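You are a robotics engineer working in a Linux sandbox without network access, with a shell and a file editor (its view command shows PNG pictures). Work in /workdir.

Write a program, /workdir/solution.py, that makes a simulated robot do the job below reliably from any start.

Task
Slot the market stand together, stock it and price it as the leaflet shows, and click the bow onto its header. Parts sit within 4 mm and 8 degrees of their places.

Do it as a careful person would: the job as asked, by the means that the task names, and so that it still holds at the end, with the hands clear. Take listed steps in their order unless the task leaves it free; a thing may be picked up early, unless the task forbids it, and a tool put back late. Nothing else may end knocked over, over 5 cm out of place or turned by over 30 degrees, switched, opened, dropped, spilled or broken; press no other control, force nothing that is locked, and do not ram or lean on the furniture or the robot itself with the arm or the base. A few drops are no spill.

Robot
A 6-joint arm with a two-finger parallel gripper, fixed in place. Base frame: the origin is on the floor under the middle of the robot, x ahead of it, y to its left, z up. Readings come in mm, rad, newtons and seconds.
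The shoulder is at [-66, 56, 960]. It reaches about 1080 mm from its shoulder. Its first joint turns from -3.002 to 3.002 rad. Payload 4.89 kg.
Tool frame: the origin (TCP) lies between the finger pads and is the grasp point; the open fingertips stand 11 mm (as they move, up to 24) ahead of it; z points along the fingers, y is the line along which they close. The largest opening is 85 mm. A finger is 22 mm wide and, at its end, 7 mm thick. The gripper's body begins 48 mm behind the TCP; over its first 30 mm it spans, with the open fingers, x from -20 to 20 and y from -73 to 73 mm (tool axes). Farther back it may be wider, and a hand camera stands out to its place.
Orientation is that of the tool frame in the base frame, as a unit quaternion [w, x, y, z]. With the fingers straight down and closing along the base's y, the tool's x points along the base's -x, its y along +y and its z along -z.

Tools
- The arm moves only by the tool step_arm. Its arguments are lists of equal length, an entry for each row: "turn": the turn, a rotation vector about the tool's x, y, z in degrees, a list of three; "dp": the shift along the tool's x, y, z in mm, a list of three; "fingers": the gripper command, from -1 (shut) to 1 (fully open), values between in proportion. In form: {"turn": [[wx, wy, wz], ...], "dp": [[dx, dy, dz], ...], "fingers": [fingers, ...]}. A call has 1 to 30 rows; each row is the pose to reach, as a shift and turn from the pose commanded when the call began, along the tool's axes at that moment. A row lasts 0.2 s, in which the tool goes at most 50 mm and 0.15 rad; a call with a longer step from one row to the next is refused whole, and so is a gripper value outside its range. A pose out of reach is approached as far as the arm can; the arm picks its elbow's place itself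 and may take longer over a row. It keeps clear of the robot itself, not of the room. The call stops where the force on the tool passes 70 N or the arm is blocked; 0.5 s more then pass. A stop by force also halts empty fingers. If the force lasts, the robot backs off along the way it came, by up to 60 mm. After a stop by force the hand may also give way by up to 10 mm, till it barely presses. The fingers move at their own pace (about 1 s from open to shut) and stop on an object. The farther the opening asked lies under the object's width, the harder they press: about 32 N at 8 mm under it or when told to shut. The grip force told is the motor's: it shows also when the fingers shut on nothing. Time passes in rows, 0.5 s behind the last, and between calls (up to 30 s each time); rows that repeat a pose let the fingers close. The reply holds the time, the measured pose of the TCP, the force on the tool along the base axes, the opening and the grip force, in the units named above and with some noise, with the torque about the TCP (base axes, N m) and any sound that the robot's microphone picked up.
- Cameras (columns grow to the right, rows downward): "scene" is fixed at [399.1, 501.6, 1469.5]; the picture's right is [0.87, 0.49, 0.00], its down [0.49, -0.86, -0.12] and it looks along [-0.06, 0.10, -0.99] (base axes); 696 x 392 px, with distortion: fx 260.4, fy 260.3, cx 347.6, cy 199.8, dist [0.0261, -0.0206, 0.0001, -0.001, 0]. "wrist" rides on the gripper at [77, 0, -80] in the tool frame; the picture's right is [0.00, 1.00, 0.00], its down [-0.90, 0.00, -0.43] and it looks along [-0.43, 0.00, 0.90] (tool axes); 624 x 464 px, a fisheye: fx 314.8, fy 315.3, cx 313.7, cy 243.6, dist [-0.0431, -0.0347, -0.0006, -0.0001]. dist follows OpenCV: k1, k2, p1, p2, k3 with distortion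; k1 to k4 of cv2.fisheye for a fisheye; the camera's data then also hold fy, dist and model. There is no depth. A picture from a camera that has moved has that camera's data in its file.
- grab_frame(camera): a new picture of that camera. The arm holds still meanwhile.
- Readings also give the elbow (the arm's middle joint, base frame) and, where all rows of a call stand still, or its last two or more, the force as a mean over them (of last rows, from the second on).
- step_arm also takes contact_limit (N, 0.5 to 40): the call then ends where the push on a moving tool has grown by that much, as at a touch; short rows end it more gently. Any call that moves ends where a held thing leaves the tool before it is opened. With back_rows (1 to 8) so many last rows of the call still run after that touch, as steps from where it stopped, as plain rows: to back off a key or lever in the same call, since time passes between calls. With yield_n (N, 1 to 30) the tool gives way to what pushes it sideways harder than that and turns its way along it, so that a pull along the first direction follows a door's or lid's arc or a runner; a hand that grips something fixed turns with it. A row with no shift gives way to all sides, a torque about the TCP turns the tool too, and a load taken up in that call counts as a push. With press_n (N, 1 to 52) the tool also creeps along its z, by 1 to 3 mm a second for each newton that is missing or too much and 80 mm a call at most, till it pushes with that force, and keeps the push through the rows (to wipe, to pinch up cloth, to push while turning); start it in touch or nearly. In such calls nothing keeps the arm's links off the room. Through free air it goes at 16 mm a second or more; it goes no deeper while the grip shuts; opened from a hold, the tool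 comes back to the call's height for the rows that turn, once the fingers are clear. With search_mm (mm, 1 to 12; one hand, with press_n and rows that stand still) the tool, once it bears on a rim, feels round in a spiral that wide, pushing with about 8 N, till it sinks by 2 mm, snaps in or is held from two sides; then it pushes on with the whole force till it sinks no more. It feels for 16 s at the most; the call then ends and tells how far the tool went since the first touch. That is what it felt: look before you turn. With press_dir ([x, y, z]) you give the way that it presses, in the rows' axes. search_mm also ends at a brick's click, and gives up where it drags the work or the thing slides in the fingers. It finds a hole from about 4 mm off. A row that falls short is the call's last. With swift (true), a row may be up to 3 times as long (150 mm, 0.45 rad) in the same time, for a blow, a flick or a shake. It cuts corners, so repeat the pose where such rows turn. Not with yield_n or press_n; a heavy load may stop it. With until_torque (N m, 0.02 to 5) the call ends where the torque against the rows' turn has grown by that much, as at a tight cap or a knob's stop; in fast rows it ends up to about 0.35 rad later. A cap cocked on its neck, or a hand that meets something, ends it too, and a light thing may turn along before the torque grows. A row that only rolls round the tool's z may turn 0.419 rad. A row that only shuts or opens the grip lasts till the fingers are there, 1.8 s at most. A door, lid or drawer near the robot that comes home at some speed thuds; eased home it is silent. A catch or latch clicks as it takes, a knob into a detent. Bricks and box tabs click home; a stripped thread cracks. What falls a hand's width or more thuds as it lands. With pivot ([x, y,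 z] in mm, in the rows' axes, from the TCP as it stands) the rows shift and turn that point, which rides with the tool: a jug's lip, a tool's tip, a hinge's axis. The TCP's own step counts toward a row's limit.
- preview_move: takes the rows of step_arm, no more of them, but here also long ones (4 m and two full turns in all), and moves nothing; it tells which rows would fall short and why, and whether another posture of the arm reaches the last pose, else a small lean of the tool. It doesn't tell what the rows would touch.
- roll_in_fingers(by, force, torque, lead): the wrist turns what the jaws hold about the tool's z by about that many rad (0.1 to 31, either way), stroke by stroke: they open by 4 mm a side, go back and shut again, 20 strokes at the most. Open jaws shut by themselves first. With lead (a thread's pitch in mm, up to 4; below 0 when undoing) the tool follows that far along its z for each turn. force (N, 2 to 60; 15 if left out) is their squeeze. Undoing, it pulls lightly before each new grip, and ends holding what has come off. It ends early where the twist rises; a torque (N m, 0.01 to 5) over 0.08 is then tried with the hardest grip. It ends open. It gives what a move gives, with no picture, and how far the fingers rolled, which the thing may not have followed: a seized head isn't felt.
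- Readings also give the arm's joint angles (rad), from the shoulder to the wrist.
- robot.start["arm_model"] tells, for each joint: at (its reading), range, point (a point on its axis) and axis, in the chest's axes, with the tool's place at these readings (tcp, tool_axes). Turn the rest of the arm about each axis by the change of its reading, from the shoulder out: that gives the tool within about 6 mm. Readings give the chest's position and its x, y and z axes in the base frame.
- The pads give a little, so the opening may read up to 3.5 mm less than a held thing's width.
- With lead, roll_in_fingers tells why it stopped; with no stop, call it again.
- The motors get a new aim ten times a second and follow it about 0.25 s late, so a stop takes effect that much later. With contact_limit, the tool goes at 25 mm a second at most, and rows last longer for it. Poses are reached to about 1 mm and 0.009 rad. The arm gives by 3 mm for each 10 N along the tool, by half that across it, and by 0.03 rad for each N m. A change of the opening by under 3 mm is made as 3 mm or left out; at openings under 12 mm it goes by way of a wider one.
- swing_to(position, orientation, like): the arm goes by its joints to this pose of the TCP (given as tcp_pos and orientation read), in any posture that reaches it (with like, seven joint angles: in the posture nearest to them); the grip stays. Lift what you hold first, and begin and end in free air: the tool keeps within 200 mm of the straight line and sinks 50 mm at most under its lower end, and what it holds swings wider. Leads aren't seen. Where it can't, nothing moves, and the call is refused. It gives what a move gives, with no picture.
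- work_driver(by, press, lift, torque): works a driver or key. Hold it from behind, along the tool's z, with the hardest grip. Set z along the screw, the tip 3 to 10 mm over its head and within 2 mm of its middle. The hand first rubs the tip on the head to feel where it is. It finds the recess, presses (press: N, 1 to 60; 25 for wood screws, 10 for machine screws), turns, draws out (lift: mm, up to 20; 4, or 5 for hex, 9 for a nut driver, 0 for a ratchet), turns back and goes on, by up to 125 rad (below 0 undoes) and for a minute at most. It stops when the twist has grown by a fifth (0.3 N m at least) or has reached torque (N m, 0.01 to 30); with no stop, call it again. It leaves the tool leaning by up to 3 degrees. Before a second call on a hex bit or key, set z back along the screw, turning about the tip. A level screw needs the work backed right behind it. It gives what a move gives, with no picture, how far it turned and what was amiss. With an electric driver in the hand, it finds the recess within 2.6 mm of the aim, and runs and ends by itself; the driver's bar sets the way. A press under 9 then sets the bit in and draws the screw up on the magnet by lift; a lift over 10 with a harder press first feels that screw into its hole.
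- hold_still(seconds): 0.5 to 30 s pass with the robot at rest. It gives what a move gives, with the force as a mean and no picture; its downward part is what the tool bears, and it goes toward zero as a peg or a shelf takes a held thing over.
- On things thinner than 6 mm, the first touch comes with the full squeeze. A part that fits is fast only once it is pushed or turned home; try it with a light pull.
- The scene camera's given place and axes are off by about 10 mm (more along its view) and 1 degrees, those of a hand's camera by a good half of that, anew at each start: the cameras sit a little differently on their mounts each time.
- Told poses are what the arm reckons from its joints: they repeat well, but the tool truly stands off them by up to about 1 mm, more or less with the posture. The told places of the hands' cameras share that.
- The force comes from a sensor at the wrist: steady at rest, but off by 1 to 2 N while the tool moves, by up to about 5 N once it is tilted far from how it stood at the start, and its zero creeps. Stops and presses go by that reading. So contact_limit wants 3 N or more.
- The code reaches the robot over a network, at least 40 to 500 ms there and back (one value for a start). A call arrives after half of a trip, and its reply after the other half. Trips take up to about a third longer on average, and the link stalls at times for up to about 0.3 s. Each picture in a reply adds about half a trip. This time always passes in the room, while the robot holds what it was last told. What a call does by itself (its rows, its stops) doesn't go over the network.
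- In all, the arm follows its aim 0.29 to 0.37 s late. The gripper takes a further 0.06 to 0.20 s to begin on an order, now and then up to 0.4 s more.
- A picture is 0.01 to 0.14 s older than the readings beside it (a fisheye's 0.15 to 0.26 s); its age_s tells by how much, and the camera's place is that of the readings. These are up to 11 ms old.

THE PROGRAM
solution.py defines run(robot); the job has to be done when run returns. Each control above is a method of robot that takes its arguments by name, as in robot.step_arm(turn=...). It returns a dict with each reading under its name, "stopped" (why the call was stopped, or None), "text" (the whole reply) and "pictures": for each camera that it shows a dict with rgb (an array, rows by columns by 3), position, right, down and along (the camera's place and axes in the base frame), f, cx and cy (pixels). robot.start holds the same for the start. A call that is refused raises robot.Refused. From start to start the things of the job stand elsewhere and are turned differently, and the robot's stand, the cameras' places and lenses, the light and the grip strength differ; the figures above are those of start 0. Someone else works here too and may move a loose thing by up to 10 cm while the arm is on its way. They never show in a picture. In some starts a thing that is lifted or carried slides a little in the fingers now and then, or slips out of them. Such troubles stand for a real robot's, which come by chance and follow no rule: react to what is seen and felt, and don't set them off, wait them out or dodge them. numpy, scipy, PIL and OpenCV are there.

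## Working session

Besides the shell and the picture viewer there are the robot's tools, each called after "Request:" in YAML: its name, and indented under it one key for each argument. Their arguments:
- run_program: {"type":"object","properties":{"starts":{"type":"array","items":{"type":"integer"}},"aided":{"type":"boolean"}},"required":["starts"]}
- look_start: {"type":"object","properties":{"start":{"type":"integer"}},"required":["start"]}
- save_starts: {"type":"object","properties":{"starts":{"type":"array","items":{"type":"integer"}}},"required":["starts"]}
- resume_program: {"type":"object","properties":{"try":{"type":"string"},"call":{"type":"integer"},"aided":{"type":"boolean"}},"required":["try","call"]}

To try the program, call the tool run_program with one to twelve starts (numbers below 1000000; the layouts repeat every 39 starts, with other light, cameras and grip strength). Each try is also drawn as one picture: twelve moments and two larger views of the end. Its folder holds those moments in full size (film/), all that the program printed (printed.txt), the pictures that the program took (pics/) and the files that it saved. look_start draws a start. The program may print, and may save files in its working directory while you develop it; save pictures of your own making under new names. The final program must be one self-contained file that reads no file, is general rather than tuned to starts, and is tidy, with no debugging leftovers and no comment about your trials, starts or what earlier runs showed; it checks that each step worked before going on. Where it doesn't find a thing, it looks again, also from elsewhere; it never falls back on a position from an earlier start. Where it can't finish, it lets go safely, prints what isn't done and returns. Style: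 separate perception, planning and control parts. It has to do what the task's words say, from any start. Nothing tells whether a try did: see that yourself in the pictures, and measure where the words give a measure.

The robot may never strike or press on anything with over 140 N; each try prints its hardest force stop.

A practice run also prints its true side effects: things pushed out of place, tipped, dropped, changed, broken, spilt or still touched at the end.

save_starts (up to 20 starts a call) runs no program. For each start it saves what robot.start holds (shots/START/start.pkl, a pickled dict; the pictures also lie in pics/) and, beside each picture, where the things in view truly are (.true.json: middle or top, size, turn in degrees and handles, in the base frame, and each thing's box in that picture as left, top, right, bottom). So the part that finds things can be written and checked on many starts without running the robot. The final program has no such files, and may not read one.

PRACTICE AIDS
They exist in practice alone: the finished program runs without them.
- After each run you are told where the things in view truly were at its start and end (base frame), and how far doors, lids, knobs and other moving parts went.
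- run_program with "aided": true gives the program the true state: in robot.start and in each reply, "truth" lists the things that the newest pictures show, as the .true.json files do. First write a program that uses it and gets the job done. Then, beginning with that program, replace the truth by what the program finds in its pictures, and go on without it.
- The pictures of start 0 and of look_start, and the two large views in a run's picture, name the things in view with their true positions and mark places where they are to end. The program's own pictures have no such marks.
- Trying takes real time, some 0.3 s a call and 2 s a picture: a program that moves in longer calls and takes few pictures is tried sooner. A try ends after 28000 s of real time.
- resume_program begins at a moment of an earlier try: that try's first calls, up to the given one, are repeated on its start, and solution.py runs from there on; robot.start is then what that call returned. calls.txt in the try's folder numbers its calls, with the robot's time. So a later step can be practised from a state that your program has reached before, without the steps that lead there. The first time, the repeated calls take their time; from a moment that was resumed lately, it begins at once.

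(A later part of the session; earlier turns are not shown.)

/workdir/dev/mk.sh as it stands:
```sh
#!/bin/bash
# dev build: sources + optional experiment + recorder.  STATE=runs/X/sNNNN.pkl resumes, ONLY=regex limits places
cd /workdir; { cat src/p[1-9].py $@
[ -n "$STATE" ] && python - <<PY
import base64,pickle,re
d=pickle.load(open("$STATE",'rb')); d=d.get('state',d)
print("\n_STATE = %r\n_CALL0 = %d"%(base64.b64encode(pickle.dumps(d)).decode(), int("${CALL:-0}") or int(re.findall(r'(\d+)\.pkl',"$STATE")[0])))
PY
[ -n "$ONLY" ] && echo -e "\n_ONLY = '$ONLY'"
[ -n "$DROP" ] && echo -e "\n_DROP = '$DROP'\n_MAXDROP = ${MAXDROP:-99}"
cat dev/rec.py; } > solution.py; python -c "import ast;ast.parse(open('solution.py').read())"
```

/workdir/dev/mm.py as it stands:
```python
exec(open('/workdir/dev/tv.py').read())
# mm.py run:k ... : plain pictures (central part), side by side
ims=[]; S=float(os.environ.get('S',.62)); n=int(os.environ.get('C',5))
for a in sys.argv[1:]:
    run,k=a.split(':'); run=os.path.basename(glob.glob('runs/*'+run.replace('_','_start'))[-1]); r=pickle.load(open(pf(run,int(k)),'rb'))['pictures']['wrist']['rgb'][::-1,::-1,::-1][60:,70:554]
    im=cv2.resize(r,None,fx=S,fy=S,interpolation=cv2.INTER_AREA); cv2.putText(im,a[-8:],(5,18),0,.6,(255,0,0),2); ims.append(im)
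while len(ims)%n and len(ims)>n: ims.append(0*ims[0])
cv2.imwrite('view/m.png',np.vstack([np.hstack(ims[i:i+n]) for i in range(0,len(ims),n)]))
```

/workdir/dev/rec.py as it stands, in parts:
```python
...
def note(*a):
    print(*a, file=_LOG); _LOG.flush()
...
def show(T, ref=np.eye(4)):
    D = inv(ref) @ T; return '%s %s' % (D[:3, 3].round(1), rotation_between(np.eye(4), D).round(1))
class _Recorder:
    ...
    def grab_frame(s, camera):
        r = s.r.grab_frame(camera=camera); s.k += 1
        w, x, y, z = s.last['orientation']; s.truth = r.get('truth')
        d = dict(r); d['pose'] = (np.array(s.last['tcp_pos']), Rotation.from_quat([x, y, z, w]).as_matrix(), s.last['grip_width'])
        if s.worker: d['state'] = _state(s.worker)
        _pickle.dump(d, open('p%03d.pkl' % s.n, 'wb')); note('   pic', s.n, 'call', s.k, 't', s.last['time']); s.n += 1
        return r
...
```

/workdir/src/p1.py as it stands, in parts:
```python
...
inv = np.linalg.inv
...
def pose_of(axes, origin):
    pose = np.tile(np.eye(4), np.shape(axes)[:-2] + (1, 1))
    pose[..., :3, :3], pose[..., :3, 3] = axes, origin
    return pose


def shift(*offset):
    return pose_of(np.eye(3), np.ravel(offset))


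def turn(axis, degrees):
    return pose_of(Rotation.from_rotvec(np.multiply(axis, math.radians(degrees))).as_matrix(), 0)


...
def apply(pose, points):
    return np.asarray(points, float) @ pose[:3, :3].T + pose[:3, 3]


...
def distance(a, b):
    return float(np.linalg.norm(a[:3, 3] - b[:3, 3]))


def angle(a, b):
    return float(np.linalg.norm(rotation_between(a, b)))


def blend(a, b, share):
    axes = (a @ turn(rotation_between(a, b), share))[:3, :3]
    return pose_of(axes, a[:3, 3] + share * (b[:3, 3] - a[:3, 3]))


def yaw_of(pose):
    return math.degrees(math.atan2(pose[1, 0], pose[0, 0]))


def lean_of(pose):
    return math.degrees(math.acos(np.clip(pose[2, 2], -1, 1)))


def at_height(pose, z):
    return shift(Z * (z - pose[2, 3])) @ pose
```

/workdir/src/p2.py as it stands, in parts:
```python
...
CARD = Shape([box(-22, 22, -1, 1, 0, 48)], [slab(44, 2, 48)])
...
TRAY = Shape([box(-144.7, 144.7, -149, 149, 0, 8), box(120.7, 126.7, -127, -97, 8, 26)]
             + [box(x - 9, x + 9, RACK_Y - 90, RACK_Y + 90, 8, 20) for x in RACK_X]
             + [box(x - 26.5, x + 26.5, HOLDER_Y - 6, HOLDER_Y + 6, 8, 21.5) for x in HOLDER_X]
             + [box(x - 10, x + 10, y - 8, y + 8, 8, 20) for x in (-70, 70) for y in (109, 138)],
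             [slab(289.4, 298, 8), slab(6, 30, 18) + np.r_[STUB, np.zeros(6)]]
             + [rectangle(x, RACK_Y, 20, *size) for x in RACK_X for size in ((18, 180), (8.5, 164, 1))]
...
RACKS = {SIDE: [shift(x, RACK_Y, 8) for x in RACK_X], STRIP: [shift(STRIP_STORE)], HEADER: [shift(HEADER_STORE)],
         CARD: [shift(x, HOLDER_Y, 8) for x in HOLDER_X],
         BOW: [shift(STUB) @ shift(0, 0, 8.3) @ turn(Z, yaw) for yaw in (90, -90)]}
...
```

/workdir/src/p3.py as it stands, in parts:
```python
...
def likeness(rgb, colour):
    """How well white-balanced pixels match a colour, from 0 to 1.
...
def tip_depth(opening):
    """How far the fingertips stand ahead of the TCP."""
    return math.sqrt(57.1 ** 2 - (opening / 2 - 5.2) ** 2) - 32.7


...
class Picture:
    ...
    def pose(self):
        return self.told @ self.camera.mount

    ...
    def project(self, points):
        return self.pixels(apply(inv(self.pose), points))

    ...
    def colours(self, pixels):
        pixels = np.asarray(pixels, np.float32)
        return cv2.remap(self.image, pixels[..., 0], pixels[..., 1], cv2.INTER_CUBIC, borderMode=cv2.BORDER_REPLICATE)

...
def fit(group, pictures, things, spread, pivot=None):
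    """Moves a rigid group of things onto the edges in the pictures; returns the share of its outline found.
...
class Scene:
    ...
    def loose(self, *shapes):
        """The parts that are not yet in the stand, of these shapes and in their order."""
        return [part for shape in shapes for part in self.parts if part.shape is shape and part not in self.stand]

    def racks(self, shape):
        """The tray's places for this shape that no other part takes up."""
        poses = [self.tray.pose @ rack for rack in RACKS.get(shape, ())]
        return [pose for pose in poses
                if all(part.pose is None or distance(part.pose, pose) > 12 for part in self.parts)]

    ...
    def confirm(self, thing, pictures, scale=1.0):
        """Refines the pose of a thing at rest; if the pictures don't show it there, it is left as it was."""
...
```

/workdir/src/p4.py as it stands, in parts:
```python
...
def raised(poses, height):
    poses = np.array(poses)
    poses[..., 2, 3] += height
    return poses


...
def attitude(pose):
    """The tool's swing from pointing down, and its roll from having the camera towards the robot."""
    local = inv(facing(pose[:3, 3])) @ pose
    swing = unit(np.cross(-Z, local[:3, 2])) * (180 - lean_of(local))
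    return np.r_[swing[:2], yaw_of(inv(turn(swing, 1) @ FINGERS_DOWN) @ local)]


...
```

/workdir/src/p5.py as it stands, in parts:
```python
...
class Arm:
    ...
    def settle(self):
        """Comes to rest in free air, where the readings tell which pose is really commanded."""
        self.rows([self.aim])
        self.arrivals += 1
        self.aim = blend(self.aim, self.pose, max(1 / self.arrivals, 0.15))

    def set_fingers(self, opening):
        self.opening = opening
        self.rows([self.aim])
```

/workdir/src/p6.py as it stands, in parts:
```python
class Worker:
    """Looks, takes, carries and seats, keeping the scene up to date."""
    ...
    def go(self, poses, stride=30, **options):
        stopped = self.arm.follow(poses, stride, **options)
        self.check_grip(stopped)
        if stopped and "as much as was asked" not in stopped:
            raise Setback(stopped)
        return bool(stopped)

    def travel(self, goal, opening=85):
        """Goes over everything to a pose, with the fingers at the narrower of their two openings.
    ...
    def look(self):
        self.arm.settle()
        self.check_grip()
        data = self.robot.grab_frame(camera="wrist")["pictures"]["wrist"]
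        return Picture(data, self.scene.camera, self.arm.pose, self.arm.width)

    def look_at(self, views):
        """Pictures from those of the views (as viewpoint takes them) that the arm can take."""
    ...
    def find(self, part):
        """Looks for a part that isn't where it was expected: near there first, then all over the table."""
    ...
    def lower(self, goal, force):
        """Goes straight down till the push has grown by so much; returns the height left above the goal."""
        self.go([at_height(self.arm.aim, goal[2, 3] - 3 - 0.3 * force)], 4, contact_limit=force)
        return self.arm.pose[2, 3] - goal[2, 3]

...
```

View /workdir/view/m.png

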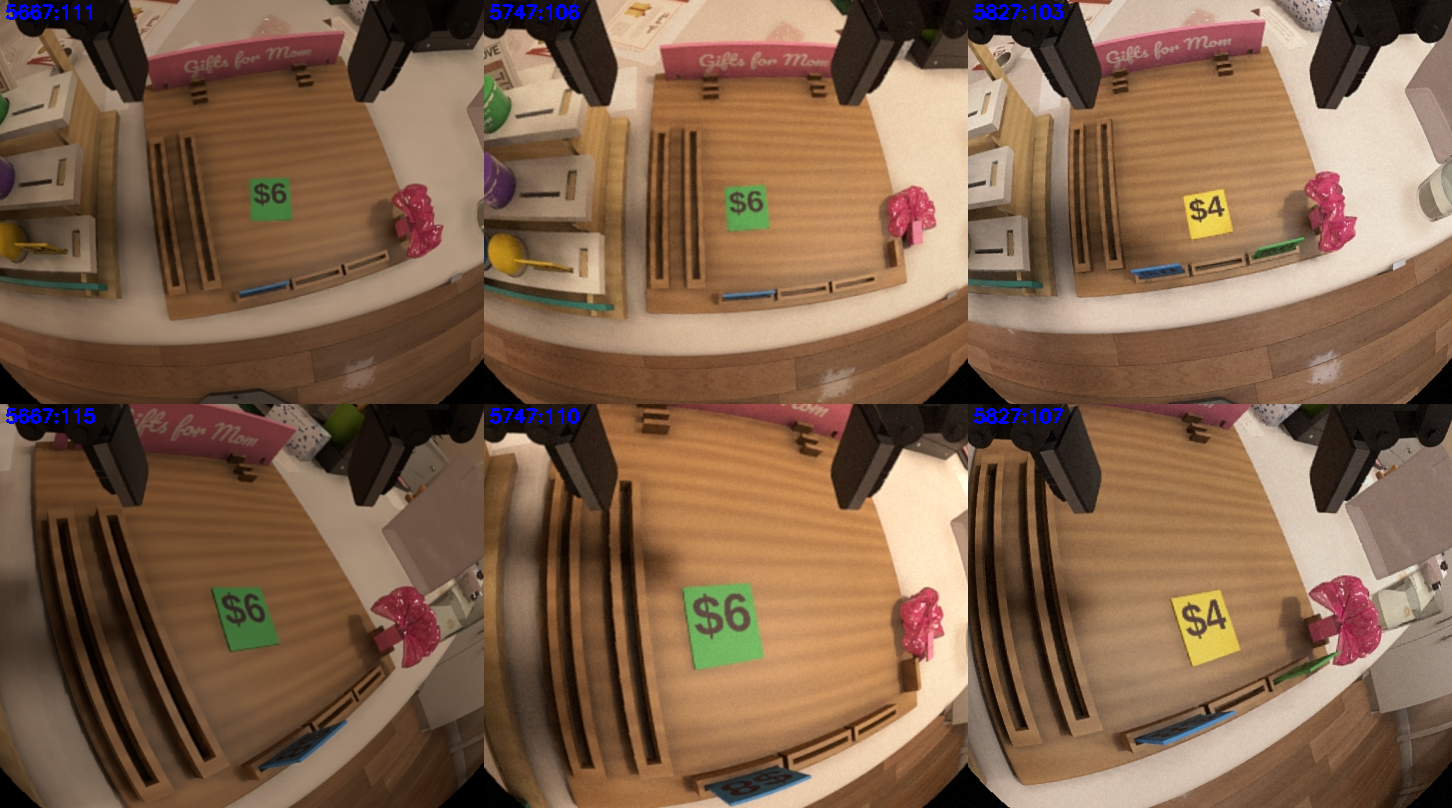

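```bash
cd /workdir && cp -r src src_bak_045 && cat > dev/x_card.py <<'EOF'

def _exp(w):
    scene, arm = w.scene, w.arm
    card = next(p for p in scene.loose(CARD) if p.astray)
    w.find(card)
    note('CARD', show(card.pose, scene.tray.pose))
    # orientation from the print
    pics = w.look_at([(card.middle, 200, 0, 10)])
    trials = []
    flat = shift(card.middle) @ turn(Z, yaw_of(card.pose) if abs(card.pose[2, 0]) < .5 else 0)
    for yaw in range(0, 360, 90):
        card.pose = flat @ turn(Z, yaw) @ turn(X, -90) @ shift(-CARD.middle)
        spots = apply(card.pose, [(x, -1, z) for x in range(-16, 17, 2) for z in range(4, 45, 2)])
        own = likeness(pics[0].colours(pics[0].project(spots)[None])[0] / scene.camera.white, card.colour).reshape(17, -1)
        lum = pics[0].colours(pics[0].project(spots)[None])[0].mean(1).reshape(17, -1)
        note(yaw, lum.mean(0).round())
        trials.append((lum[:, :10].mean() - lum[:, 11:].mean(), card.pose))
    card.pose = max(trials, key=lambda t: t[0])[1]
    scene.confirm(card, pics)
    note('CARD', [t[0] for t in trials], show(card.pose, scene.tray.pose))
    rack = min(scene.racks(CARD), key=lambda r: abs((inv(scene.tray.pose) @ r)[0, 3]))
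    wall = rack @ shift(0, 6, 0)
    down = pose_of(np.column_stack([X, -Y, -Z]), 0)
    if attitude(wall @ down)[2] < 0: down = turn(Z, 180) @ down
    lying = wall @ shift(0, 0, 1) @ turn(X, -90)
    touch = shift(0, -1, 26) @ turn(X, 90) @ down @ shift(0, 0, -tip_depth(18))
    w.travel(raised(card.pose @ touch, 12), 18)
    arm.settle()
    left = w.lower(card.pose @ touch, 3)
    note('touch', left, arm.force)
    start, goal = arm.aim, at_height(lying @ shift(0, 0, -1) @ touch, arm.aim[2, 3])
    n = 2 + int(max(distance(start, goal) / 5, angle(start, goal) / 6))
    arm.rows([start] * 3 + [blend(start, goal, (k + 1) / n) for k in range(n)][:27], press_n=5)
    note('dragged', show(arm.pose, goal), arm.force)
    w.go([raised(arm.aim, 12)])
    card.pose = lying
    over = wall @ shift(0, 48 + 4 - 42.5, 0) @ down @ shift(0, 0, -tip_depth(85))
    w.travel(raised(over, 30), 85)
    scene.confirm(card, [w.look()])
    note('CARD', show(card.pose, lying))
    x = (inv(wall) @ card.pose)[0, 3]
    wall = wall @ shift(x, 0, 0)
    def hand(y, z, opening=85):
        return wall @ shift(0, y - opening / 2, z) @ down @ shift(0, 0, -tip_depth(opening))
    w.go([hand(53, 6)]); arm.settle()
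    left = w.lower(hand(53, 0), 3)
    note('floor', left, arm.force)
    arm.settle(); note('rest', show(arm.pose, hand(53, 0)), arm.force)
    z0 = arm.pose[2, 3] - hand(53, 0)[2, 3]
    w.go([hand(45, z0)], 1.5, contact_limit=3)
    note('edge', (inv(wall) @ hand(48, 0) - inv(wall) @ arm.pose)[:3, 3] * -1, arm.force)
    w.look()
    for a, b in ((0, 15), (15, 30), (30, 45), (45, 60)):
        def at(t): return hand(48 * math.cos(math.radians(t)) + 2 * math.sin(math.radians(t)), 48 * math.sin(math.radians(t)))
        rows = [at(t) @ inv(at(a)) @ arm.aim for t in np.linspace(a, b, 9)]
        arm.rows(rows, press_n=3, press_dir=(arm.aim[:3, :3].T @ -wall[:3, 1]).tolist())
        note('arc', b, (inv(wall) @ arm.pose - inv(wall) @ at(b))[:3, 3], arm.force)
        w.robot.grab_frame(camera='wrist')
    w.go([hand(20, 35), hand(12, 33)], 3)
    note('up', arm.force); w.look()
    for opening in range(75, 14, -10):
        arm.opening = opening
        arm.rows([hand(12, 33, opening)] * 2)
    w.look()
    arm.opening = 0
    arm.rows([hand(2, 33, 2)]); arm.settle()
    note('pinched', arm.width, arm.force)
    w.go([raised(arm.aim, 25)]); w.look()
    w.robot.grab_frame(camera='scene')
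    return {}
Worker.build = _exp
EOF
STATE=runs/045_start5667/p111.pkl CALL=624 dev/mk.sh dev/x_card.py
```

```text
(no output)
```

Request:
resume_program:
  try: "045_start5667"
  call: 624
  aided: true

```text
start 5667: the program ran to its end; ended at 1046 s after 77 calls; force stops 0; side effects: none; picture: runs/046_start5667/film.png
truly, at the start (base frame, mm): plywood stand base middle [368.0, 636.0, 769.0], turned -45.0 degrees; stepped side middle [490.0, 480.0, 884.0], turned -41.0 degrees; stepped side middle [517.0, 456.0, 884.0], turned -41.0 degrees; pink header board middle [698.0, 524.0, 799.0], turned -41.0 degrees; teal name strip middle [679.0, 502.0, 781.0], turned -41.0 degrees; white stand shelf middle [87.0, 787.0, 783.0], turned -45.0 degrees; pink bath fizzer middle [573.0, 348.0, 790.0], turned -41.0 degrees; blue bath fizzer middle [620.0, 307.0, 790.0], turned -41.0 degrees; yellow bath fizzer middle [527.0, 389.0, 790.0], turned -41.0 degrees; yellow price card middle [529.0, 313.0, 792.0], turned -41.0 degrees; white stand shelf middle [147.0, 847.0, 783.0], turned -45.0 degrees; green votive candle middle [663.0, 357.0, 793.0], turned -41.0 degrees; orange votive candle middle [570.0, 438.0, 793.0], turned -41.0 degrees; purple votive candle middle [617.0, 398.0, 793.0], turned -41.0 degrees; green price card middle [572.0, 275.0, 792.0], turned -41.0 degrees; white stand shelf middle [207.0, 907.0, 783.0], turned -45.0 degrees
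truly, at the end (base frame, mm): plywood stand base middle [368.0, 636.0, 769.0], turned -45.0 degrees; stepped side middle [447.0, 557.0, 883.0], turned -45.0 degrees; stepped side middle [288.0, 715.0, 883.0], turned -45.0 degrees; pink header board middle [696.0, 522.0, 799.0], turned -41.0 degrees; teal name strip middle [294.0, 563.0, 794.0], turned -45.0 degrees; white stand shelf middle [323.0, 591.0, 815.0], turned -45.0 degrees; pink bath fizzer middle [267.0, 646.0, 835.0], turned 16.0 degrees; blue bath fizzer middle [305.0, 610.0, 835.0], turned -134.0 degrees; yellow bath fizzer middle [342.0, 572.0, 835.0], turned 16.0 degrees; yellow price card middle [373.0, 530.0, 836.0], turned -45.0 degrees; white stand shelf middle [366.0, 634.0, 850.0], turned -45.0 degrees; green votive candle middle [311.0, 688.0, 872.0], turned -45.0 degrees; orange votive candle middle [347.0, 653.0, 872.0], turned -45.0 degrees; purple votive candle middle [385.0, 615.0, 872.0], turned -46.0 degrees; green price card middle [547.0, 331.0, 769.0], turned -41.0 degrees; white stand shelf middle [410.0, 679.0, 885.0], turned -45.0 degrees
calls 701 pics 18 cpu 3 time 1045.2
```

```bash
cd /workdir && grep -v "confirm\|search" runs/046_start5667/log.txt | cut -c1-200 | tail -36; tail -42 runs/046_start5667/steps.txt | cut -c1-190 | head -30; S=.75 C=4 python dev/mm.py 046_5667:8 046_5667:9 046_5667:10 046_5667:11 046_5667:12 046_5667:13 046_5667:14 046_5667:16
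```

```text
   pic 1 call 632 t 958.3
   pic 2 call 636 t 964.4
  follow tray 0.83 0.83 [-0.1 -0.2 -0. ] [ 0.   0.  -0.1]
   pic 3 call 640 t 970.4
   pic 4 call 644 t 974.9
   pic 5 call 648 t 979.8
   pic 6 call 652 t 984.9
CARD [-18.7 -62.8   7.8] [-87.4   7.9  -8.2]
   pic 7 call 656 t 990.1
0 [84. 85. 85. 85. 86. 86. 86. 84. 65. 55. 64. 69. 67. 57. 58. 72. 66. 54. 53. 68. 72.]
90 [87. 87. 74. 66. 71. 76. 75. 67. 63. 72. 86. 73. 66. 70. 69. 60. 71. 65. 68. 81. 83.]
180 [72. 68. 53. 54. 66. 72. 58. 57. 67. 69. 64. 55. 65. 84. 86. 86. 86. 85. 85. 85. 84.]
270 [83. 81. 68. 65. 71. 60. 69. 70. 66. 73. 86. 72. 63. 67. 75. 76. 71. 66. 74. 87. 87.]
CARD [np.float32(16.469189), np.float32(3.1200256), np.float32(-16.469196), np.float32(-3.120018)] [-18.8 -62.9   8.9] [-89.9   8.1  -8.1]
touch -0.23210093279476496 [-0.2  0.8  0.4]
dragged [0.2 0.7 0.3] [-0.3  0.1  0.3] [1.8 4.1 5.3]
   pic 8 call 668 t 1010.2
CARD [-0.7  0.   4.9] [ 0.1  1.3 -0.2]
floor 0.266679516835552 [0.3 0.9 0.5]
rest [-0.1  0.8 -0.4] [-0.1  0.  -0.1] [ 0.9  1.2 -0.5]
edge [-0.1 -3.2  0.8] [ 2.6  2.  -0.9]
   pic 9 call 675 t 1017.5
arc 15 [-0.2 -3.3  0.2] [ 0.5  0.5 -1. ]
   pic 10 call 677 t 1020.1
arc 30 [ 0.  -4.2  0.8] [ 1.4  1.5 -0.6]
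   pic 11 call 679 t 1022.8
arc 45 [ 0.2 -2.2 -0.1] [ 1.   1.  -0.8]
   pic 12 call 681 t 1025.5
arc 60 [0.1 1.5 0.1] [ 0.7  1.4 -1.6]
   pic 13 call 683 t 1028.2
up [ 1.   1.3 -0.9]
   pic 14 call 686 t 1031.5
   pic 15 call 695 t 1040.6
pinched 0.0 [ 0.5  1.2 -0.8]
   pic 16 call 700 t 1045.2
   pic 17 call 701 t 1045.2
647 979.8 rows 1 [-0. -0. -0.] [0. 0. 0.] 1.0  -> [530.6, 372.6, 894.5] [0.0, 0.9, -2.1] [0.03, -0.15, -0.05] 84.7 0.0  [0.4, 0.31, 0.0, 2.16, 2.98, 1.47, -0.18] [178.2, 57.9, 1364.0]
649 983.0 rows 11 [-65.  -70.2  55.3] [-35.5  33.9   1.3] 1.0  -> [639.1, 363.1, 878.3] [-1.4, 0.8, 0.4] [-0.1, -0.2, -0.01] 84.7 0.1  [0.19, 0.7, 0.0, 1.32, 1.62, 1.09, -0.65] [328.2, 59.9,
650 983.9 rows 1 [-0.  0.  0.] [-0. -0. -0.] 1.0  -> [639.1, 363.1, 878.2] [-0.8, 0.4, 0.0] [-0.03, -0.11, 0.01] 84.7 0.1  [0.19, 0.7, 0.0, 1.32, 1.63, 1.1, -0.65] [328.2, 59.9, 1285.0]
651 984.9 rows 1 [-0.  0.  0.] [0. 0. 0.] 1.0  -> [639.1, 363.1, 878.2] [-1.2, 0.5, -0.2] [-0.04, -0.16, -0.01] 84.7 0.1  [0.19, 0.7, 0.0, 1.32, 1.63, 1.1, -0.65] [328.2, 59.9, 1285.0]
653 988.2 rows 8 [-10.4  57.8  38.3] [33.8 -0.   9.3] 1.0  -> [599.8, 420.5, 878.7] [0.4, 1.0, -0.6] [-0.13, 0.05, 0.02] 84.7 0.0  [0.47, 0.61, 0.0, 1.43, 1.95, 1.58, -0.14] [275.0, 117.0, 1
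654 989.2 rows 1 [ 0. -0.  0.] [0. 0. 0.] 1.0  -> [599.8, 420.4, 878.7] [0.2, 1.0, -0.9] [-0.14, 0.02, 0.02] 84.7 0.1  [0.47, 0.61, 0.0, 1.43, 1.95, 1.58, -0.14] [275.0, 117.0, 1306.9]
655 990.1 rows 1 [ 0. -0.  0.] [0. 0. 0.] 1.0  -> [599.8, 420.4, 878.7] [0.2, 0.9, -0.6] [-0.12, 0.01, 0.03] 84.7 0.0  [0.47, 0.61, 0.0, 1.43, 1.95, 1.58, -0.14] [275.0, 117.0, 1306.9]
657 991.3 rows 1 [0. 0. 0.] [ 0.  0. -0.] 1.0  -> [599.8, 420.4, 878.7] [0.5, 1.1, -0.6] [-0.13, 0.06, 0.03] 84.7 0.1  [0.47, 0.61, 0.0, 1.43, 1.95, 1.58, -0.14] [275.0, 117.0, 1306.9]
658 993.2 rows 1 [0. 0. 0.] [0. 0. 0.] -0.58  -> [599.8, 420.4, 878.7] [0.0, 1.0, -0.6] [-0.12, -0.01, 0.03] 18.0 0.0  [0.47, 0.61, 0.0, 1.43, 1.95, 1.58, -0.14] [275.0, 117.0, 1306.9]
659 996.8 rows 14 [25.3  0.2 75.4] [-4.  -4.3 86.2] -0.58  -> [572.5, 402.3, 806.0] [0.5, 1.3, -0.7] [-0.16, 0.03, 0.02] 18.0 0.1  [0.46, 0.61, 0.0, 1.68, 2.29, 1.57, 1.35] [276.0, 113.9, 13
660 997.8 rows 1 [0. 0. 0.] [0. 0. 0.] -0.58  -> [572.6, 402.3, 806.0] [0.7, 1.1, -0.5] [-0.14, 0.07, 0.02] 18.0 0.0  [0.46, 0.61, 0.0, 1.68, 2.29, 1.57, 1.35] [276.0, 113.9, 1307.8]
661 999.4 rows 4 [ 0.   0.  15.9] [0. 0. 0.] -0.58 {'contact_limit': 3} -> [572.7, 402.4, 793.9] [-0.2, 0.8, 0.4] [-0.12, -0.03, 0.02] 18.0 0.1 stopped in row 4: the force on the tool change
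662 1004.0 rows 19 [-37.6 -60.6   0.1] [ -0.2  -0.2 -10.1] -0.58 {'press_n': 5} -> [549.5, 335.8, 793.6] [1.8, 4.1, 5.3] [-0.11, 0.1, 0.02] 18.0 0.2  [0.37, 0.53, 0.0, 1.88, 2.41, 1.57, 1.09
663 1004.9 rows 1 [  0.    0.1 -12. ] [0. 0. 0.] -0.58  -> [549.0, 335.1, 803.1] [0.5, 1.0, -1.2] [-0.11, 0.05, 0.01] 18.0 0.0  [0.37, 0.51, 0.0, 1.87, 2.38, 1.57, 1.09] [252.0, 82.0, 1330.1
664 1006.3 rows 3 [ -0.2 -16.1 -15.3] [ 0.3 -0.1 -0.3] -0.58  -> [538.8, 322.7, 818.5] [0.9, 0.9, -0.7] [-0.1, 0.11, 0.03] 18.0 0.1  [0.36, 0.46, 0.0, 1.91, 2.37, 1.58, 1.07] [234.1, 73.1, 1
665 1008.3 rows 1 [0. 0. 0.] [0. 0. 0.] 1.0  -> [538.8, 322.7, 818.4] [0.8, 1.0, -0.5] [-0.1, 0.09, 0.02] 84.7 0.1  [0.36, 0.46, 0.0, 1.91, 2.37, 1.58, 1.07] [234.1, 73.1, 1340.8]
666 1009.2 rows 1 [ 0.   0.  12.2] [0. 0. 0.] 1.0  -> [538.2, 322.5, 806.7] [1.3, 1.1, -0.7] [-0.13, 0.16, 0.02] 84.7 0.2  [0.36, 0.48, 0.0, 1.92, 2.4, 1.58, 1.07] [241.0, 75.9, 1337.1]
667 1010.2 rows 1 [0. 0. 0.] [0. 0. 0.] 1.0  -> [538.1, 322.5, 806.5] [1.4, 1.4, -0.4] [-0.17, 0.17, 0.03] 84.7 0.0  [0.36, 0.48, 0.0, 1.92, 2.4, 1.58, 1.07] [241.0, 75.9, 1337.1]
669 1011.3 rows 1 [ 0.6  2.4 22. ] [-0.3  0.2  0.1] 1.0  -> [539.7, 325.1, 784.8] [0.8, 0.7, -0.5] [-0.09, 0.1, 0.01] 84.7 0.2  [0.36, 0.52, 0.0, 1.92, 2.44, 1.57, 1.07] [257.0, 82.0, 1328.0
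670 1012.2 rows 1 [-0.  0.  0.] [0. 0. 0.] 1.0  -> [539.6, 325.0, 784.8] [0.5, 0.8, -0.4] [-0.09, 0.06, 0.02] 84.7 0.1  [0.36, 0.52, 0.0, 1.92, 2.44, 1.57, 1.07] [257.0, 82.0, 1328.0]
671 1013.6 rows 3 [-0.  0. 10.] [0. 0. 0.] 1.0 {'contact_limit': 3} -> [539.7, 325.0, 778.8] [0.3, 0.9, 0.5] [-0.14, 0.07, 0.01] 84.7 0.1 stopped in row 3: the force on the tool changed by [
672 1014.6 rows 1 [-0.  0.  0.] [0. 0. 0.] 1.0  -> [539.8, 325.1, 778.9] [0.9, 1.4, -0.5] [-0.17, 0.05, 0.01] 84.7 0.5  [0.36, 0.54, 0.0, 1.92, 2.46, 1.57, 1.07] [259.9, 83.1, 1326.1]
673 1016.5 rows 6 [ 0.2 -8.8 -0. ] [ 0.1 -0.   0.1] 1.0 {'contact_limit': 3} -> [533.7, 318.5, 779.3] [2.6, 2.0, -0.9] [-0.08, 0.14, 0.0] 84.7 0.8  [0.35, 0.52, 0.0, 1.95, 2.47, 1.57, 1.07] 
674 1017.5 rows 1 [0. 0. 0.] [0. 0. 0.] 1.0  -> [533.5, 318.4, 779.2] [2.8, 1.9, -0.9] [-0.09, 0.16, -0.01] 84.7 0.6  [0.35, 0.52, 0.0, 1.95, 2.47, 1.57, 1.07] [256.1, 80.0, 1329.0]
676 1020.1 rows 9 [  0.   -1.1 -12.4] [ 0.  0. -0.] 1.0 {'press_n': 3} -> [532.8, 317.6, 791.2] [0.5, 0.5, -1.0] [-0.04, 0.06, 0.01] 84.7 0.0  [0.35, 0.5, 0.0, 1.95, 2.44, 1.57, 1.06] [246.9
678 1022.8 rows 9 [  0.   -4.3 -11.6] [ 0.  0. -0.] 1.0 {'press_n': 3} -> [529.6, 313.5, 803.3] [1.4, 1.5, -0.6] [-0.19, 0.16, 0.02] 84.7 0.1  [0.35, 0.46, 0.0, 1.96, 2.42, 1.57, 1.06] [236.
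680 1025.5 rows 9 [ 0.  -7.2 -9.9] [ 0.  0. -0.] 1.0 {'press_n': 3} -> [526.3, 309.5, 812.4] [1.0, 1.0, -0.8] [-0.1, 0.12, 0.02] 84.7 0.0  [0.34, 0.44, 0.0, 1.97, 2.4, 1.57, 1.06] [226.9, 67
682 1028.2 rows 9 [ 0.  -9.6 -7.6] [ 0.  0. -0.] 1.0 {'press_n': 3} -> [522.4, 305.1, 820.2] [0.7, 1.4, -1.6] [-0.18, 0.07, 0.02] 84.7 0.1  [0.34, 0.41, 0.0, 1.98, 2.39, 1.57, 1.05] [219.1, 
684 1030.5 rows 7 [  0.1 -15.3   8.7] [-0.  -0.1  0.1] 1.0  -> [511.7, 293.5, 812.3] [1.0, 1.3, -0.9] [-0.15, 0.12, 0.02] 84.7 0.1  [0.32, 0.4, 0.0, 2.03, 2.43, 1.57, 1.04] [215.0, 60.2, 135
685 1031.5 rows 1 [0. 0. 0.] [0. 0. 0.] 1.0  -> [511.7, 293.6, 812.2] [0.9, 1.4, -1.0] [-0.16, 0.1, 0.03] 84.7 0.0  [0.32, 0.4, 0.0, 2.03, 2.43, 1.57, 1.04] [215.0, 60.2, 1350.9]
```

View /workdir/view/m.png

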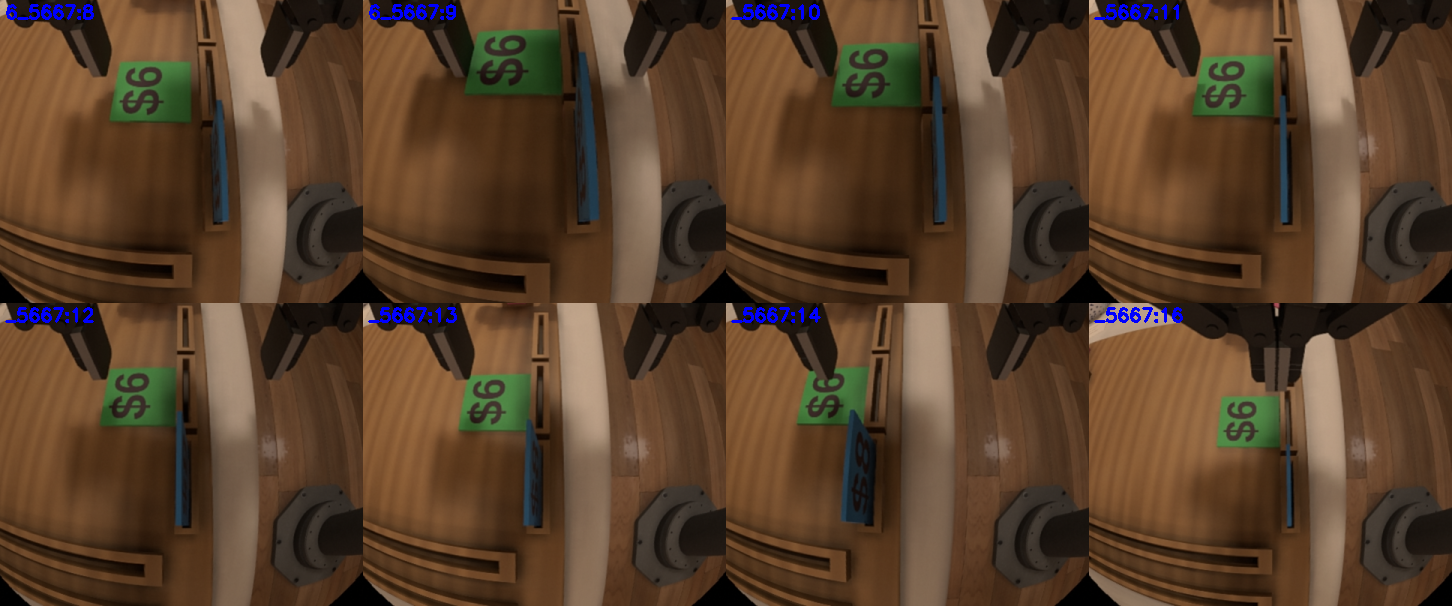

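```bash
cd /workdir && cat > dev/x_card2.py <<'EOF'

def _exp(w):
    scene, arm = w.scene, w.arm
    card = next(p for p in scene.loose(CARD) if p.pose is not None and lean_of(p.pose) > 45)
    rack = scene.tray.pose @ RACKS[CARD][1]
    wall = rack @ shift(-0.7, 6, 0)
    down = pose_of(np.column_stack([X, -Y, -Z]), 0)
    if attitude(wall @ down)[2] < 0: down = turn(Z, 180) @ down
    def hand(y, z, opening=85, lean=0):
        return wall @ shift(0, y, z) @ turn(X, lean) @ shift(0, -opening / 2, 0) @ down @ shift(0, 0, -tip_depth(opening))
    def truth():
        r = w.robot.grab_frame(camera='wrist')
        t = [t for t in r['truth'] if 'green price' in t['name']]
        return t and (t[0]['centre'], t[0].get('tilt'))
    y = 48
    for lean, more in ((0, .25), (2.5, .25)):
        w.go([raised(arm.aim, 10), hand(y + 5, 10, 85, lean)]); arm.settle()
        left = w.lower(hand(y + 5, 0, 85, lean), 3)
        arm.settle()
        z0 = arm.pose[2, 3] - hand(53, 0, 85, lean)[2, 3]
        w.go([hand(y - 1.5, z0, 85, lean)], 1.5)
        note('edge', z0, arm.force, truth())
        for h in (1, 2, 4, 8, 14, 20):
            w.go([hand(y - 1.5 - (48 - math.sqrt(48 ** 2 - h * h)) - more * min(h, 6), z0 + h, 85, lean)], 1)
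            note('h', h, show(arm.pose, arm.aim), arm.force, truth())
        y -= 3
    return {}
Worker.build = _exp
EOF
STATE=runs/046_start5667/p008.pkl CALL=668 dev/mk.sh dev/x_card2.py
```

```text
(no output)
```

Request:
resume_program:
  try: "046_start5667"
  call: 668
  aided: true

```text
start 5667: the program ran to its end; ended at 1044 s after 36 calls; force stops 0; side effects: none; picture: runs/047_start5667/film.png
truly, at the start (base frame, mm): plywood stand base middle [368.0, 636.0, 769.0], turned -45.0 degrees; stepped side middle [490.0, 480.0, 884.0], turned -41.0 degrees; stepped side middle [517.0, 456.0, 884.0], turned -41.0 degrees; pink header board middle [698.0, 524.0, 799.0], turned -41.0 degrees; teal name strip middle [679.0, 502.0, 781.0], turned -41.0 degrees; white stand shelf middle [87.0, 787.0, 783.0], turned -45.0 degrees; pink bath fizzer middle [573.0, 348.0, 790.0], turned -41.0 degrees; blue bath fizzer middle [620.0, 307.0, 790.0], turned -41.0 degrees; yellow bath fizzer middle [527.0, 389.0, 790.0], turned -41.0 degrees; yellow price card middle [529.0, 313.0, 792.0], turned -41.0 degrees; white stand shelf middle [147.0, 847.0, 783.0], turned -45.0 degrees; green votive candle middle [663.0, 357.0, 793.0], turned -41.0 degrees; orange votive candle middle [570.0, 438.0, 793.0], turned -41.0 degrees; purple votive candle middle [617.0, 398.0, 793.0], turned -41.0 degrees; green price card middle [572.0, 275.0, 792.0], turned -41.0 degrees; white stand shelf middle [207.0, 907.0, 783.0], turned -45.0 degrees
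truly, at the end (base frame, mm): plywood stand base middle [368.0, 636.0, 769.0], turned -45.0 degrees; stepped side middle [447.0, 557.0, 883.0], turned -45.0 degrees; stepped side middle [288.0, 715.0, 883.0], turned -45.0 degrees; pink header board middle [695.0, 520.0, 799.0], turned -41.0 degrees; teal name strip middle [294.0, 563.0, 794.0], turned -45.0 degrees; white stand shelf middle [323.0, 591.0, 815.0], turned -45.0 degrees; pink bath fizzer middle [267.0, 646.0, 835.0], turned 16.0 degrees; blue bath fizzer middle [305.0, 610.0, 835.0], turned -134.0 degrees; yellow bath fizzer middle [342.0, 572.0, 835.0], turned 16.0 degrees; yellow price card middle [373.0, 530.0, 836.0], turned -45.0 degrees; white stand shelf middle [366.0, 634.0, 850.0], turned -45.0 degrees; green votive candle middle [311.0, 688.0, 872.0], turned -45.0 degrees; orange votive candle middle [347.0, 653.0, 872.0], turned -45.0 degrees; purple votive candle middle [385.0, 615.0, 872.0], turned -46.0 degrees; green price card middle [545.0, 330.0, 769.0], turned -41.0 degrees; white stand shelf middle [410.0, 679.0, 885.0], turned -45.0 degrees
calls 704 pics 14 cpu 0 time 1044.2
```

```bash
cd /workdir && grep -v "confirm\|search\|pic " runs/047_start5667/log.txt | cut -c1-200 | tail -36
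```

```text
edge 0.4666795168355975 [ 2.1  2.2 -0.7] ([548.0, 333.0, 769.0], 90)
h 1 [0.2 0.2 0.1] [ 0.   0.1 -0.1] [ 3.1  1.9 -0.6] ([547.0, 333.0, 769.0], 89)
h 2 [ 0.2  0.6 -0.2] [-0.   0.3 -0.1] [ 2.3  1.4 -0.5] ([547.0, 333.0, 770.0], 88)
h 4 [0.  0.6 0. ] [-0.   0.3 -0.1] [ 1.1  0.9 -0.6] ([547.0, 333.0, 769.0], 90)
h 8 [-0.1  0.4  0. ] [-0.   0.3 -0.1] [ 0.9  1.4 -0.6] ([547.0, 333.0, 769.0], 90)
h 14 [ 0.1  0.3 -0.3] [ 0.   0.1 -0.1] [ 1.1  1.6 -1.1] ([547.0, 333.0, 769.0], 90)
h 20 [0.4 0.2 0.3] [-0.   0.3 -0.1] [ 1.   1.2 -1.1] ([547.0, 333.0, 769.0], 90)
edge 0.5305288669696893 [ 2.1  2.7 -0.4] ([545.0, 331.0, 769.0], 90)
h 1 [0.5 0.8 1.1] [0.2 0.  0.3] [ 2.1  2.2 -0.4] ([545.0, 331.0, 769.0], 90)
h 2 [0.2 0.1 0.4] [0.2 0.  0.3] [ 0.7  1.2 -0.7] ([545.0, 330.0, 769.0], 90)
h 4 [ 0.9 -0.1  0.8] [0.2 0.  0.3] [ 0.5  1.1 -1.1] ([545.0, 330.0, 769.0], 90)
h 8 [-0.   0.4  0.6] [0.2 0.  0.3] [ 0.8  0.5 -0.6] ([545.0, 330.0, 769.0], 90)
h 14 [ 0.2 -0.6  0.9] [0.2 0.  0.3] [ 0.6  1.3 -1. ] ([545.0, 330.0, 769.0], 90)
h 20 [ 0.4 -0.5  0.2] [0.2 0.  0.3] [ 0.2  0.7 -1.5] ([545.0, 330.0, 769.0], 90)
```

```bash
cd /workdir && cat > dev/x_card3.py <<'EOF'

def _exp(w):
    scene, arm = w.scene, w.arm
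    card = next(p for p in scene.loose(CARD) if p.pose is not None and lean_of(p.pose) > 45)
    card.pose = scene.tray.pose @ shift(-18.8, -62.9, 9) @ turn(Z, -10.3) @ turn(X, -90)
    def truth():
        r = w.robot.grab_frame(camera='wrist')
        t = [t for t in r['truth'] if 'green price' in t['name']]
        return t and (apply(inv(edge), t[0]['centre']).round(1), t[0].get('tilt'))
    edge = scene.tray.pose @ shift(TRAY.high[0], 10, 0) @ turn(Z, 90)
    down = pose_of(np.column_stack([-X, Y, -Z]), 0)
    touch = shift(0, -1, 28) @ turn(X, 90) @ down @ shift(0, 0, -tip_depth(14))
    def lying(d): return edge @ shift(0, -d, 9) @ turn(X, -90)
    def hand(g, z, opening, tilt=12):
        return edge @ shift(0, -g, z) @ turn(X, tilt) @ shift(0, opening / 2, 0) @ down @ shift(0, 0, -tip_depth(opening))
    for goals in ([lying(-60), lying(6)], [lying(10)], [lying(10)]):
        off = inv(goals[-1]) @ card.pose
        if np.abs(off[:3, 3]).max() < 1.2 and angle(off, np.eye(4)) < 2: break
        w.travel(raised(card.pose @ touch, 12), 14)
        arm.settle()
        left = w.lower(card.pose @ touch, 3)
        for goal in goals:
            start, goal = arm.aim, at_height(goal @ touch, arm.aim[2, 3])
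            n = min(27, 2 + int(max(distance(start, goal) / 5, angle(start, goal) / 6)))
            arm.rows([start] * 3 + [blend(start, goal, (k + 1) / n) for k in range(n)], press_n=4)
            note('dragged', left, show(arm.pose, goal), arm.force)
        w.go([raised(arm.aim, 12)])
        card.pose = goals[-1]
        w.travel(hand(5, 50, 52), 52)
        pic = w.look()
        fit([card], [pic], scene.things, (5, 5, 0, 0, 0, 6)); scene.confirm(card, [pic], .4)
        before = scene.tray.pose
        s = fit([scene.tray], [pic], scene.things, (2, 2, 0, 0, 0, .5))
        edge = scene.tray.pose @ shift(TRAY.high[0], 10, 0) @ turn(Z, 90)
        note('CARD', show(card.pose, lying(10)), 'tray', s, show(scene.tray.pose, before), truth())
    w.go([hand(5, 15, 52)]); arm.settle()
    for z in (9, 6, 3.5):
        w.go([hand(5, z, 52)], 1.5, contact_limit=3)
        note('press', z, show(arm.pose, hand(5, z, 52)), arm.force, truth())
    w.go([hand(1.5, 3.5, 52)], 1)
    note('clamp', arm.force, truth())
    for opening in range(48, 27, -4):
        arm.rows([hand(1.5, 3.5, opening)] * 3)
        arm.set_fingers(opening)
        note('close', opening, arm.width, arm.force, truth() if opening % 8 else '')
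    w.go([hand(4, 10, 28), hand(13, 12, 28, 0)], 2)
    note('level', arm.force, truth())
    arm.set_fingers(14)
    w.go([hand(7, 33, 14, 0)], 4)
    note('up', arm.force, truth())
    arm.set_fingers(0); arm.settle()
    note('pinched', arm.width, arm.force, truth())
    w.go([raised(arm.aim, 25)]); note('lifted', truth())
    return {}
Worker.build = _exp
EOF
STATE=runs/046_start5667/p007.pkl CALL=656 dev/mk.sh dev/x_card3.py
```

```text
(no output)
```

Request:
resume_program:
  try: "046_start5667"
  call: 656
  aided: true

```text
start 5667: the program ran to its end; ended at 1071 s after 66 calls; force stops 0; side effects: none; picture: runs/048_start5667/film.png
truly, at the start (base frame, mm): plywood stand base middle [368.0, 636.0, 769.0], turned -45.0 degrees; stepped side middle [490.0, 480.0, 884.0], turned -41.0 degrees; stepped side middle [517.0, 456.0, 884.0], turned -41.0 degrees; pink header board middle [698.0, 524.0, 799.0], turned -41.0 degrees; teal name strip middle [679.0, 502.0, 781.0], turned -41.0 degrees; white stand shelf middle [87.0, 787.0, 783.0], turned -45.0 degrees; pink bath fizzer middle [573.0, 348.0, 790.0], turned -41.0 degrees; blue bath fizzer middle [620.0, 307.0, 790.0], turned -41.0 degrees; yellow bath fizzer middle [527.0, 389.0, 790.0], turned -41.0 degrees; yellow price card middle [529.0, 313.0, 792.0], turned -41.0 degrees; white stand shelf middle [147.0, 847.0, 783.0], turned -45.0 degrees; green votive candle middle [663.0, 357.0, 793.0], turned -41.0 degrees; orange votive candle middle [570.0, 438.0, 793.0], turned -41.0 degrees; purple votive candle middle [617.0, 398.0, 793.0], turned -41.0 degrees; green price card middle [572.0, 275.0, 792.0], turned -41.0 degrees; white stand shelf middle [207.0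, 907.0, 783.0], turned -45.0 degrees
truly, at the end (base frame, mm): plywood stand base middle [368.0, 636.0, 769.0], turned -45.0 degrees; stepped side middle [447.0, 557.0, 883.0], turned -45.0 degrees; stepped side middle [288.0, 715.0, 883.0], turned -45.0 degrees; pink header board middle [697.0, 525.0, 799.0], turned -41.0 degrees; teal name strip middle [294.0, 563.0, 794.0], turned -45.0 degrees; white stand shelf middle [323.0, 591.0, 815.0], turned -45.0 degrees; pink bath fizzer middle [267.0, 646.0, 835.0], turned 16.0 degrees; blue bath fizzer middle [305.0, 610.0, 835.0], turned -134.0 degrees; yellow bath fizzer middle [342.0, 572.0, 835.0], turned 16.0 degrees; yellow price card middle [373.0, 530.0, 836.0], turned -45.0 degrees; white stand shelf middle [366.0, 634.0, 850.0], turned -45.0 degrees; green votive candle middle [311.0, 688.0, 872.0], turned -45.0 degrees; orange votive candle middle [347.0, 653.0, 872.0], turned -45.0 degrees; purple votive candle middle [385.0, 615.0, 872.0], turned -46.0 degrees; green price card middle [728.0, 327.0, 767.0], turned 49.0 degrees; white stand shelf middle [410.0, 679.0, 885.0], turned -45.0 degrees
le "solution.py", line 1942, in run
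    undone = {"the whole stand": reason} if reason else worker.build()
                                                        ~~~~~~~~~~~~^^
  File "solution.py", line 1991, in _exp
    w.go([hand(4, 10, 28), hand(13, 12, 28, 0)], 2)
    ~~~~^^^^^^^^^^^^^^^^^^^^^^^^^^^^^^^^^^^^^^^^^^^
  File "solution.py", line 1448, in go
    raise Setback(stopped)
<run_path>.Setback: stopped in row 6: the held thing left the tool; the commanded pose is now the measured one

calls 722 pics 13 cpu 1 time 1071.4
```

```bash
cd /workdir && grep -v "search\|pic " runs/048_start5667/log.txt | cut -c1-200 | tail -36
```

```text
dragged -0.471621669617889 [0.1 0.2 0. ] [0. 0. 0.] [-1.   1.3  3. ]
dragged -0.471621669617889 [-0.2  0.5  0.1] [-0.1 -0.2  0. ] [-1.1  2.8  4.2]
  confirm green card 0.77 0.82 [-0.1 -0.   0. ] [-0.   0.1 -0. ]
CARD [-5.3 -0.  12.2] [-0.   7.2 -0. ] tray 0.8252943158149719 [0.4 0.2 0. ] [0. 0. 0.] (array([-2.9, 25.4,  9. ]), 90)
dragged -0.3761365703418278 [0.  0.4 0.1] [-0.2 -0.1  0.4] [-0.5  2.2  3.4]
  confirm green card 0.78 0.81 [-0. -0. -0.] [-0.  0. -0.]
CARD [-1.7 -0.   1.3] [-0.  1. -0.] tray 0.8219038248062134 [ 0.  -0.3  0. ] [ 0.  0. -0.] (array([-1.9, 15.4,  9. ]), 90)
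dragged -0.5940442008715081 [0.4 0.3 0.1] [-0.2 -0.2  0.1] [-0.1  0.2  4.2]
  confirm green card 0.79 0.81 [-0. -0. -0.] [ 0.  0. -0.]
CARD [-1.4 -0.   1.3] [ 0.   0.7 -0. ] tray 0.8335841298103333 [0.1 0.2 0. ] [0. 0. 0.] (array([-2.1, 15.5,  9. ]), 90)
press 9 [-0.2  0.4  0.3] [-0.   0.3  0.1] [ 0.   0.2 -0.1] (array([-1.5, 14.7, 12. ]), 79)
press 6 [0.1 0.2 0.3] [-0.   0.3  0.1] [ 0.2  0.5 -0.4] (array([-2.5,  9.8, 16. ]), 54)
press 3.5 [-0.2  0.5 -1. ] [0.1 0.3 0.1] [0.5 0.6 2.1] (array([-2. ,  7.7, 16. ]), 49)
clamp [ 2.9 -1.4  2.6] (array([-2.6,  8.4, 17. ]), 47)
close 48 48.5 [ 0.5 -0.6  2.1] 
close 44 44.4 [ 0.4 -0.1  0.9] (array([-2.6,  8.4, 20. ]), 35)
close 40 40.3 [0.4 0.3 0.5] 
close 36 36.5 [ 0.5 -0.   0.7] (array([-2.5,  9.8, 18. ]), 44)
close 32 31.7 [-1.   0.6  5. ] 
close 28 24.5 [-0.6  0.7 11.4] (array([-2.3,  3.4, 20. ]), 36)
!! call 722 1071.4 [722.5, 334.3, 795.8] 27.6 stopped in row 6: the held thing left the tool; the commanded pose is now the measured one
Traceback (most recent call last):
  File "solution.py", line 2072, in run
    try: _run(r)
         ~~~~^^^
  File "solution.py", line 1942, in run
    undone = {"the whole stand": reason} if reason else worker.build()
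                                                        ~~~~~~~~~~~~^^
  File "solution.py", line 1991, in _exp
    w.go([hand(4, 10, 28), hand(13, 12, 28, 0)], 2)
    ~~~~^^^^^^^^^^^^^^^^^^^^^^^^^^^^^^^^^^^^^^^^^^^
  File "solution.py", line 1448, in go
    raise Setback(stopped)
<run_path>.Setback: stopped in row 6: the held thing left the tool; the commanded pose is now the measured one
```

```bash
cd /workdir && grep -n "pic " runs/048_start5667/log.txt | head -7; cat > dev/x_card3.py <<'EOF'

def _exp(w):
    scene, arm = w.scene, w.arm
    card = next(p for p in scene.loose(CARD) if p.pose is not None and lean_of(p.pose) > 45)
    def truth():
        r = w.robot.grab_frame(camera='wrist')
        t = [t for t in r['truth'] if 'green price' in t['name']]
        if not t: return None
        c, th = apply(inv(edge), t[0]['centre']), 90 - t[0].get('tilt', 0)
        return 'x %.1f foot u %.1f z %.1f theta %d' % (c[0], 24 * math.cos(math.radians(th)) - c[1], c[2] - 24 * math.sin(math.radians(th)), th)
    edge = scene.tray.pose @ shift(TRAY.high[0], 10, 0) @ turn(Z, 90)
    down = pose_of(np.column_stack([-X, Y, -Z]), 0)
    touch = shift(0, -1, 28) @ turn(X, 90) @ down @ shift(0, 0, -tip_depth(14))
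    def lying(d): return edge @ shift(0, -d, 9) @ turn(X, -90)
    def hand(g, z, opening, tilt=12):
        return edge @ shift(0, -g, z) @ turn(X, tilt) @ shift(0, opening / 2, 0) @ down @ shift(0, 0, -tip_depth(opening))
    def measure():
        nonlocal edge
        w.travel(hand(5, 50, 48), 48)
        pic = w.look()
        fit([card], [pic], scene.things, (5, 5, 0, 0, 0, 6)); scene.confirm(card, [pic], .4)
        fit([scene.tray], [pic], scene.things, (2, 2, 0, 0, 0, .5))
        edge = scene.tray.pose @ shift(TRAY.high[0], 10, 0) @ turn(Z, 90)
    for g, d in ((3.5, 6), (1, 6), (2, 9), (2, 5), (2.5, 7)):
        measure()
        for _ in range(2):
            off = (inv(edge) @ card.pose)[1, 3] + d
            if abs(off) < .7: break
            w.travel(raised(card.pose @ touch, 12), 14)
            arm.settle()
            left = w.lower(card.pose @ touch, 3)
            start, goal = arm.aim, at_height(lying(d + np.sign(off) * 1.2) @ touch, arm.aim[2, 3])
            arm.rows([start] * 3 + [blend(start, goal, (k + 1) / 4) for k in range(4)], press_n=4)
            w.go([raised(arm.aim, 12)])
            card.pose = lying(d)
            measure()
        note('CASE', g, d, 'is', -(inv(edge) @ card.pose)[1, 3])
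        w.go([hand(g, 15, 48)]); arm.settle()
        w.go([hand(g, 6, 48)], 1.5, contact_limit=4)
        note('press', show(arm.pose, hand(g, 6, 48)), arm.force, truth())
        w.go([hand(g, 3, 48)], 1.5, contact_limit=4)
        note('press', show(arm.pose, hand(g, 3, 48)), arm.force, truth())
        if g != 2.5: w.go([hand(g, 15, 48)], 1.5)
    for opening in (44, 40, 36):
        arm.rows([hand(g, 3.5, opening)] * 2)
        arm.set_fingers(opening)
    note('close', opening, arm.width, arm.force, truth())
    w.go([hand(g + 13, 18, 36, 0)], 2)
    note('level', arm.force, truth())
    w.go([hand(g + 28, 32, 36, 0)], 2)
    note('up', arm.force, truth())
    w.go([hand(g + 20, 32, 36, 0)], 2)
    arm.set_fingers(0); arm.settle()
    note('pinched', arm.width, arm.force, truth())
    w.go([raised(arm.aim, 25)]); note('lifted', truth())
    return {}
Worker.build = _exp
EOF
STATE=runs/048_start5667/p004.pkl CALL=$(grep "pic 4 " runs/048_start5667/log.txt | awk '{print $4}') dev/mk.sh dev/x_card3.py; grep "^_CALL0" solution.py
```

```text
3:   pic 0 call 669 t 1014.8
5:   pic 1 call 670 t 1014.8
8:   pic 2 call 682 t 1030.0
10:   pic 3 call 683 t 1030.0
13:   pic 4 call 695 t 1044.8
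15:   pic 5 call 696 t 1044.8
17:   pic 6 call 700 t 1048.8
_CALL0 = 695
```

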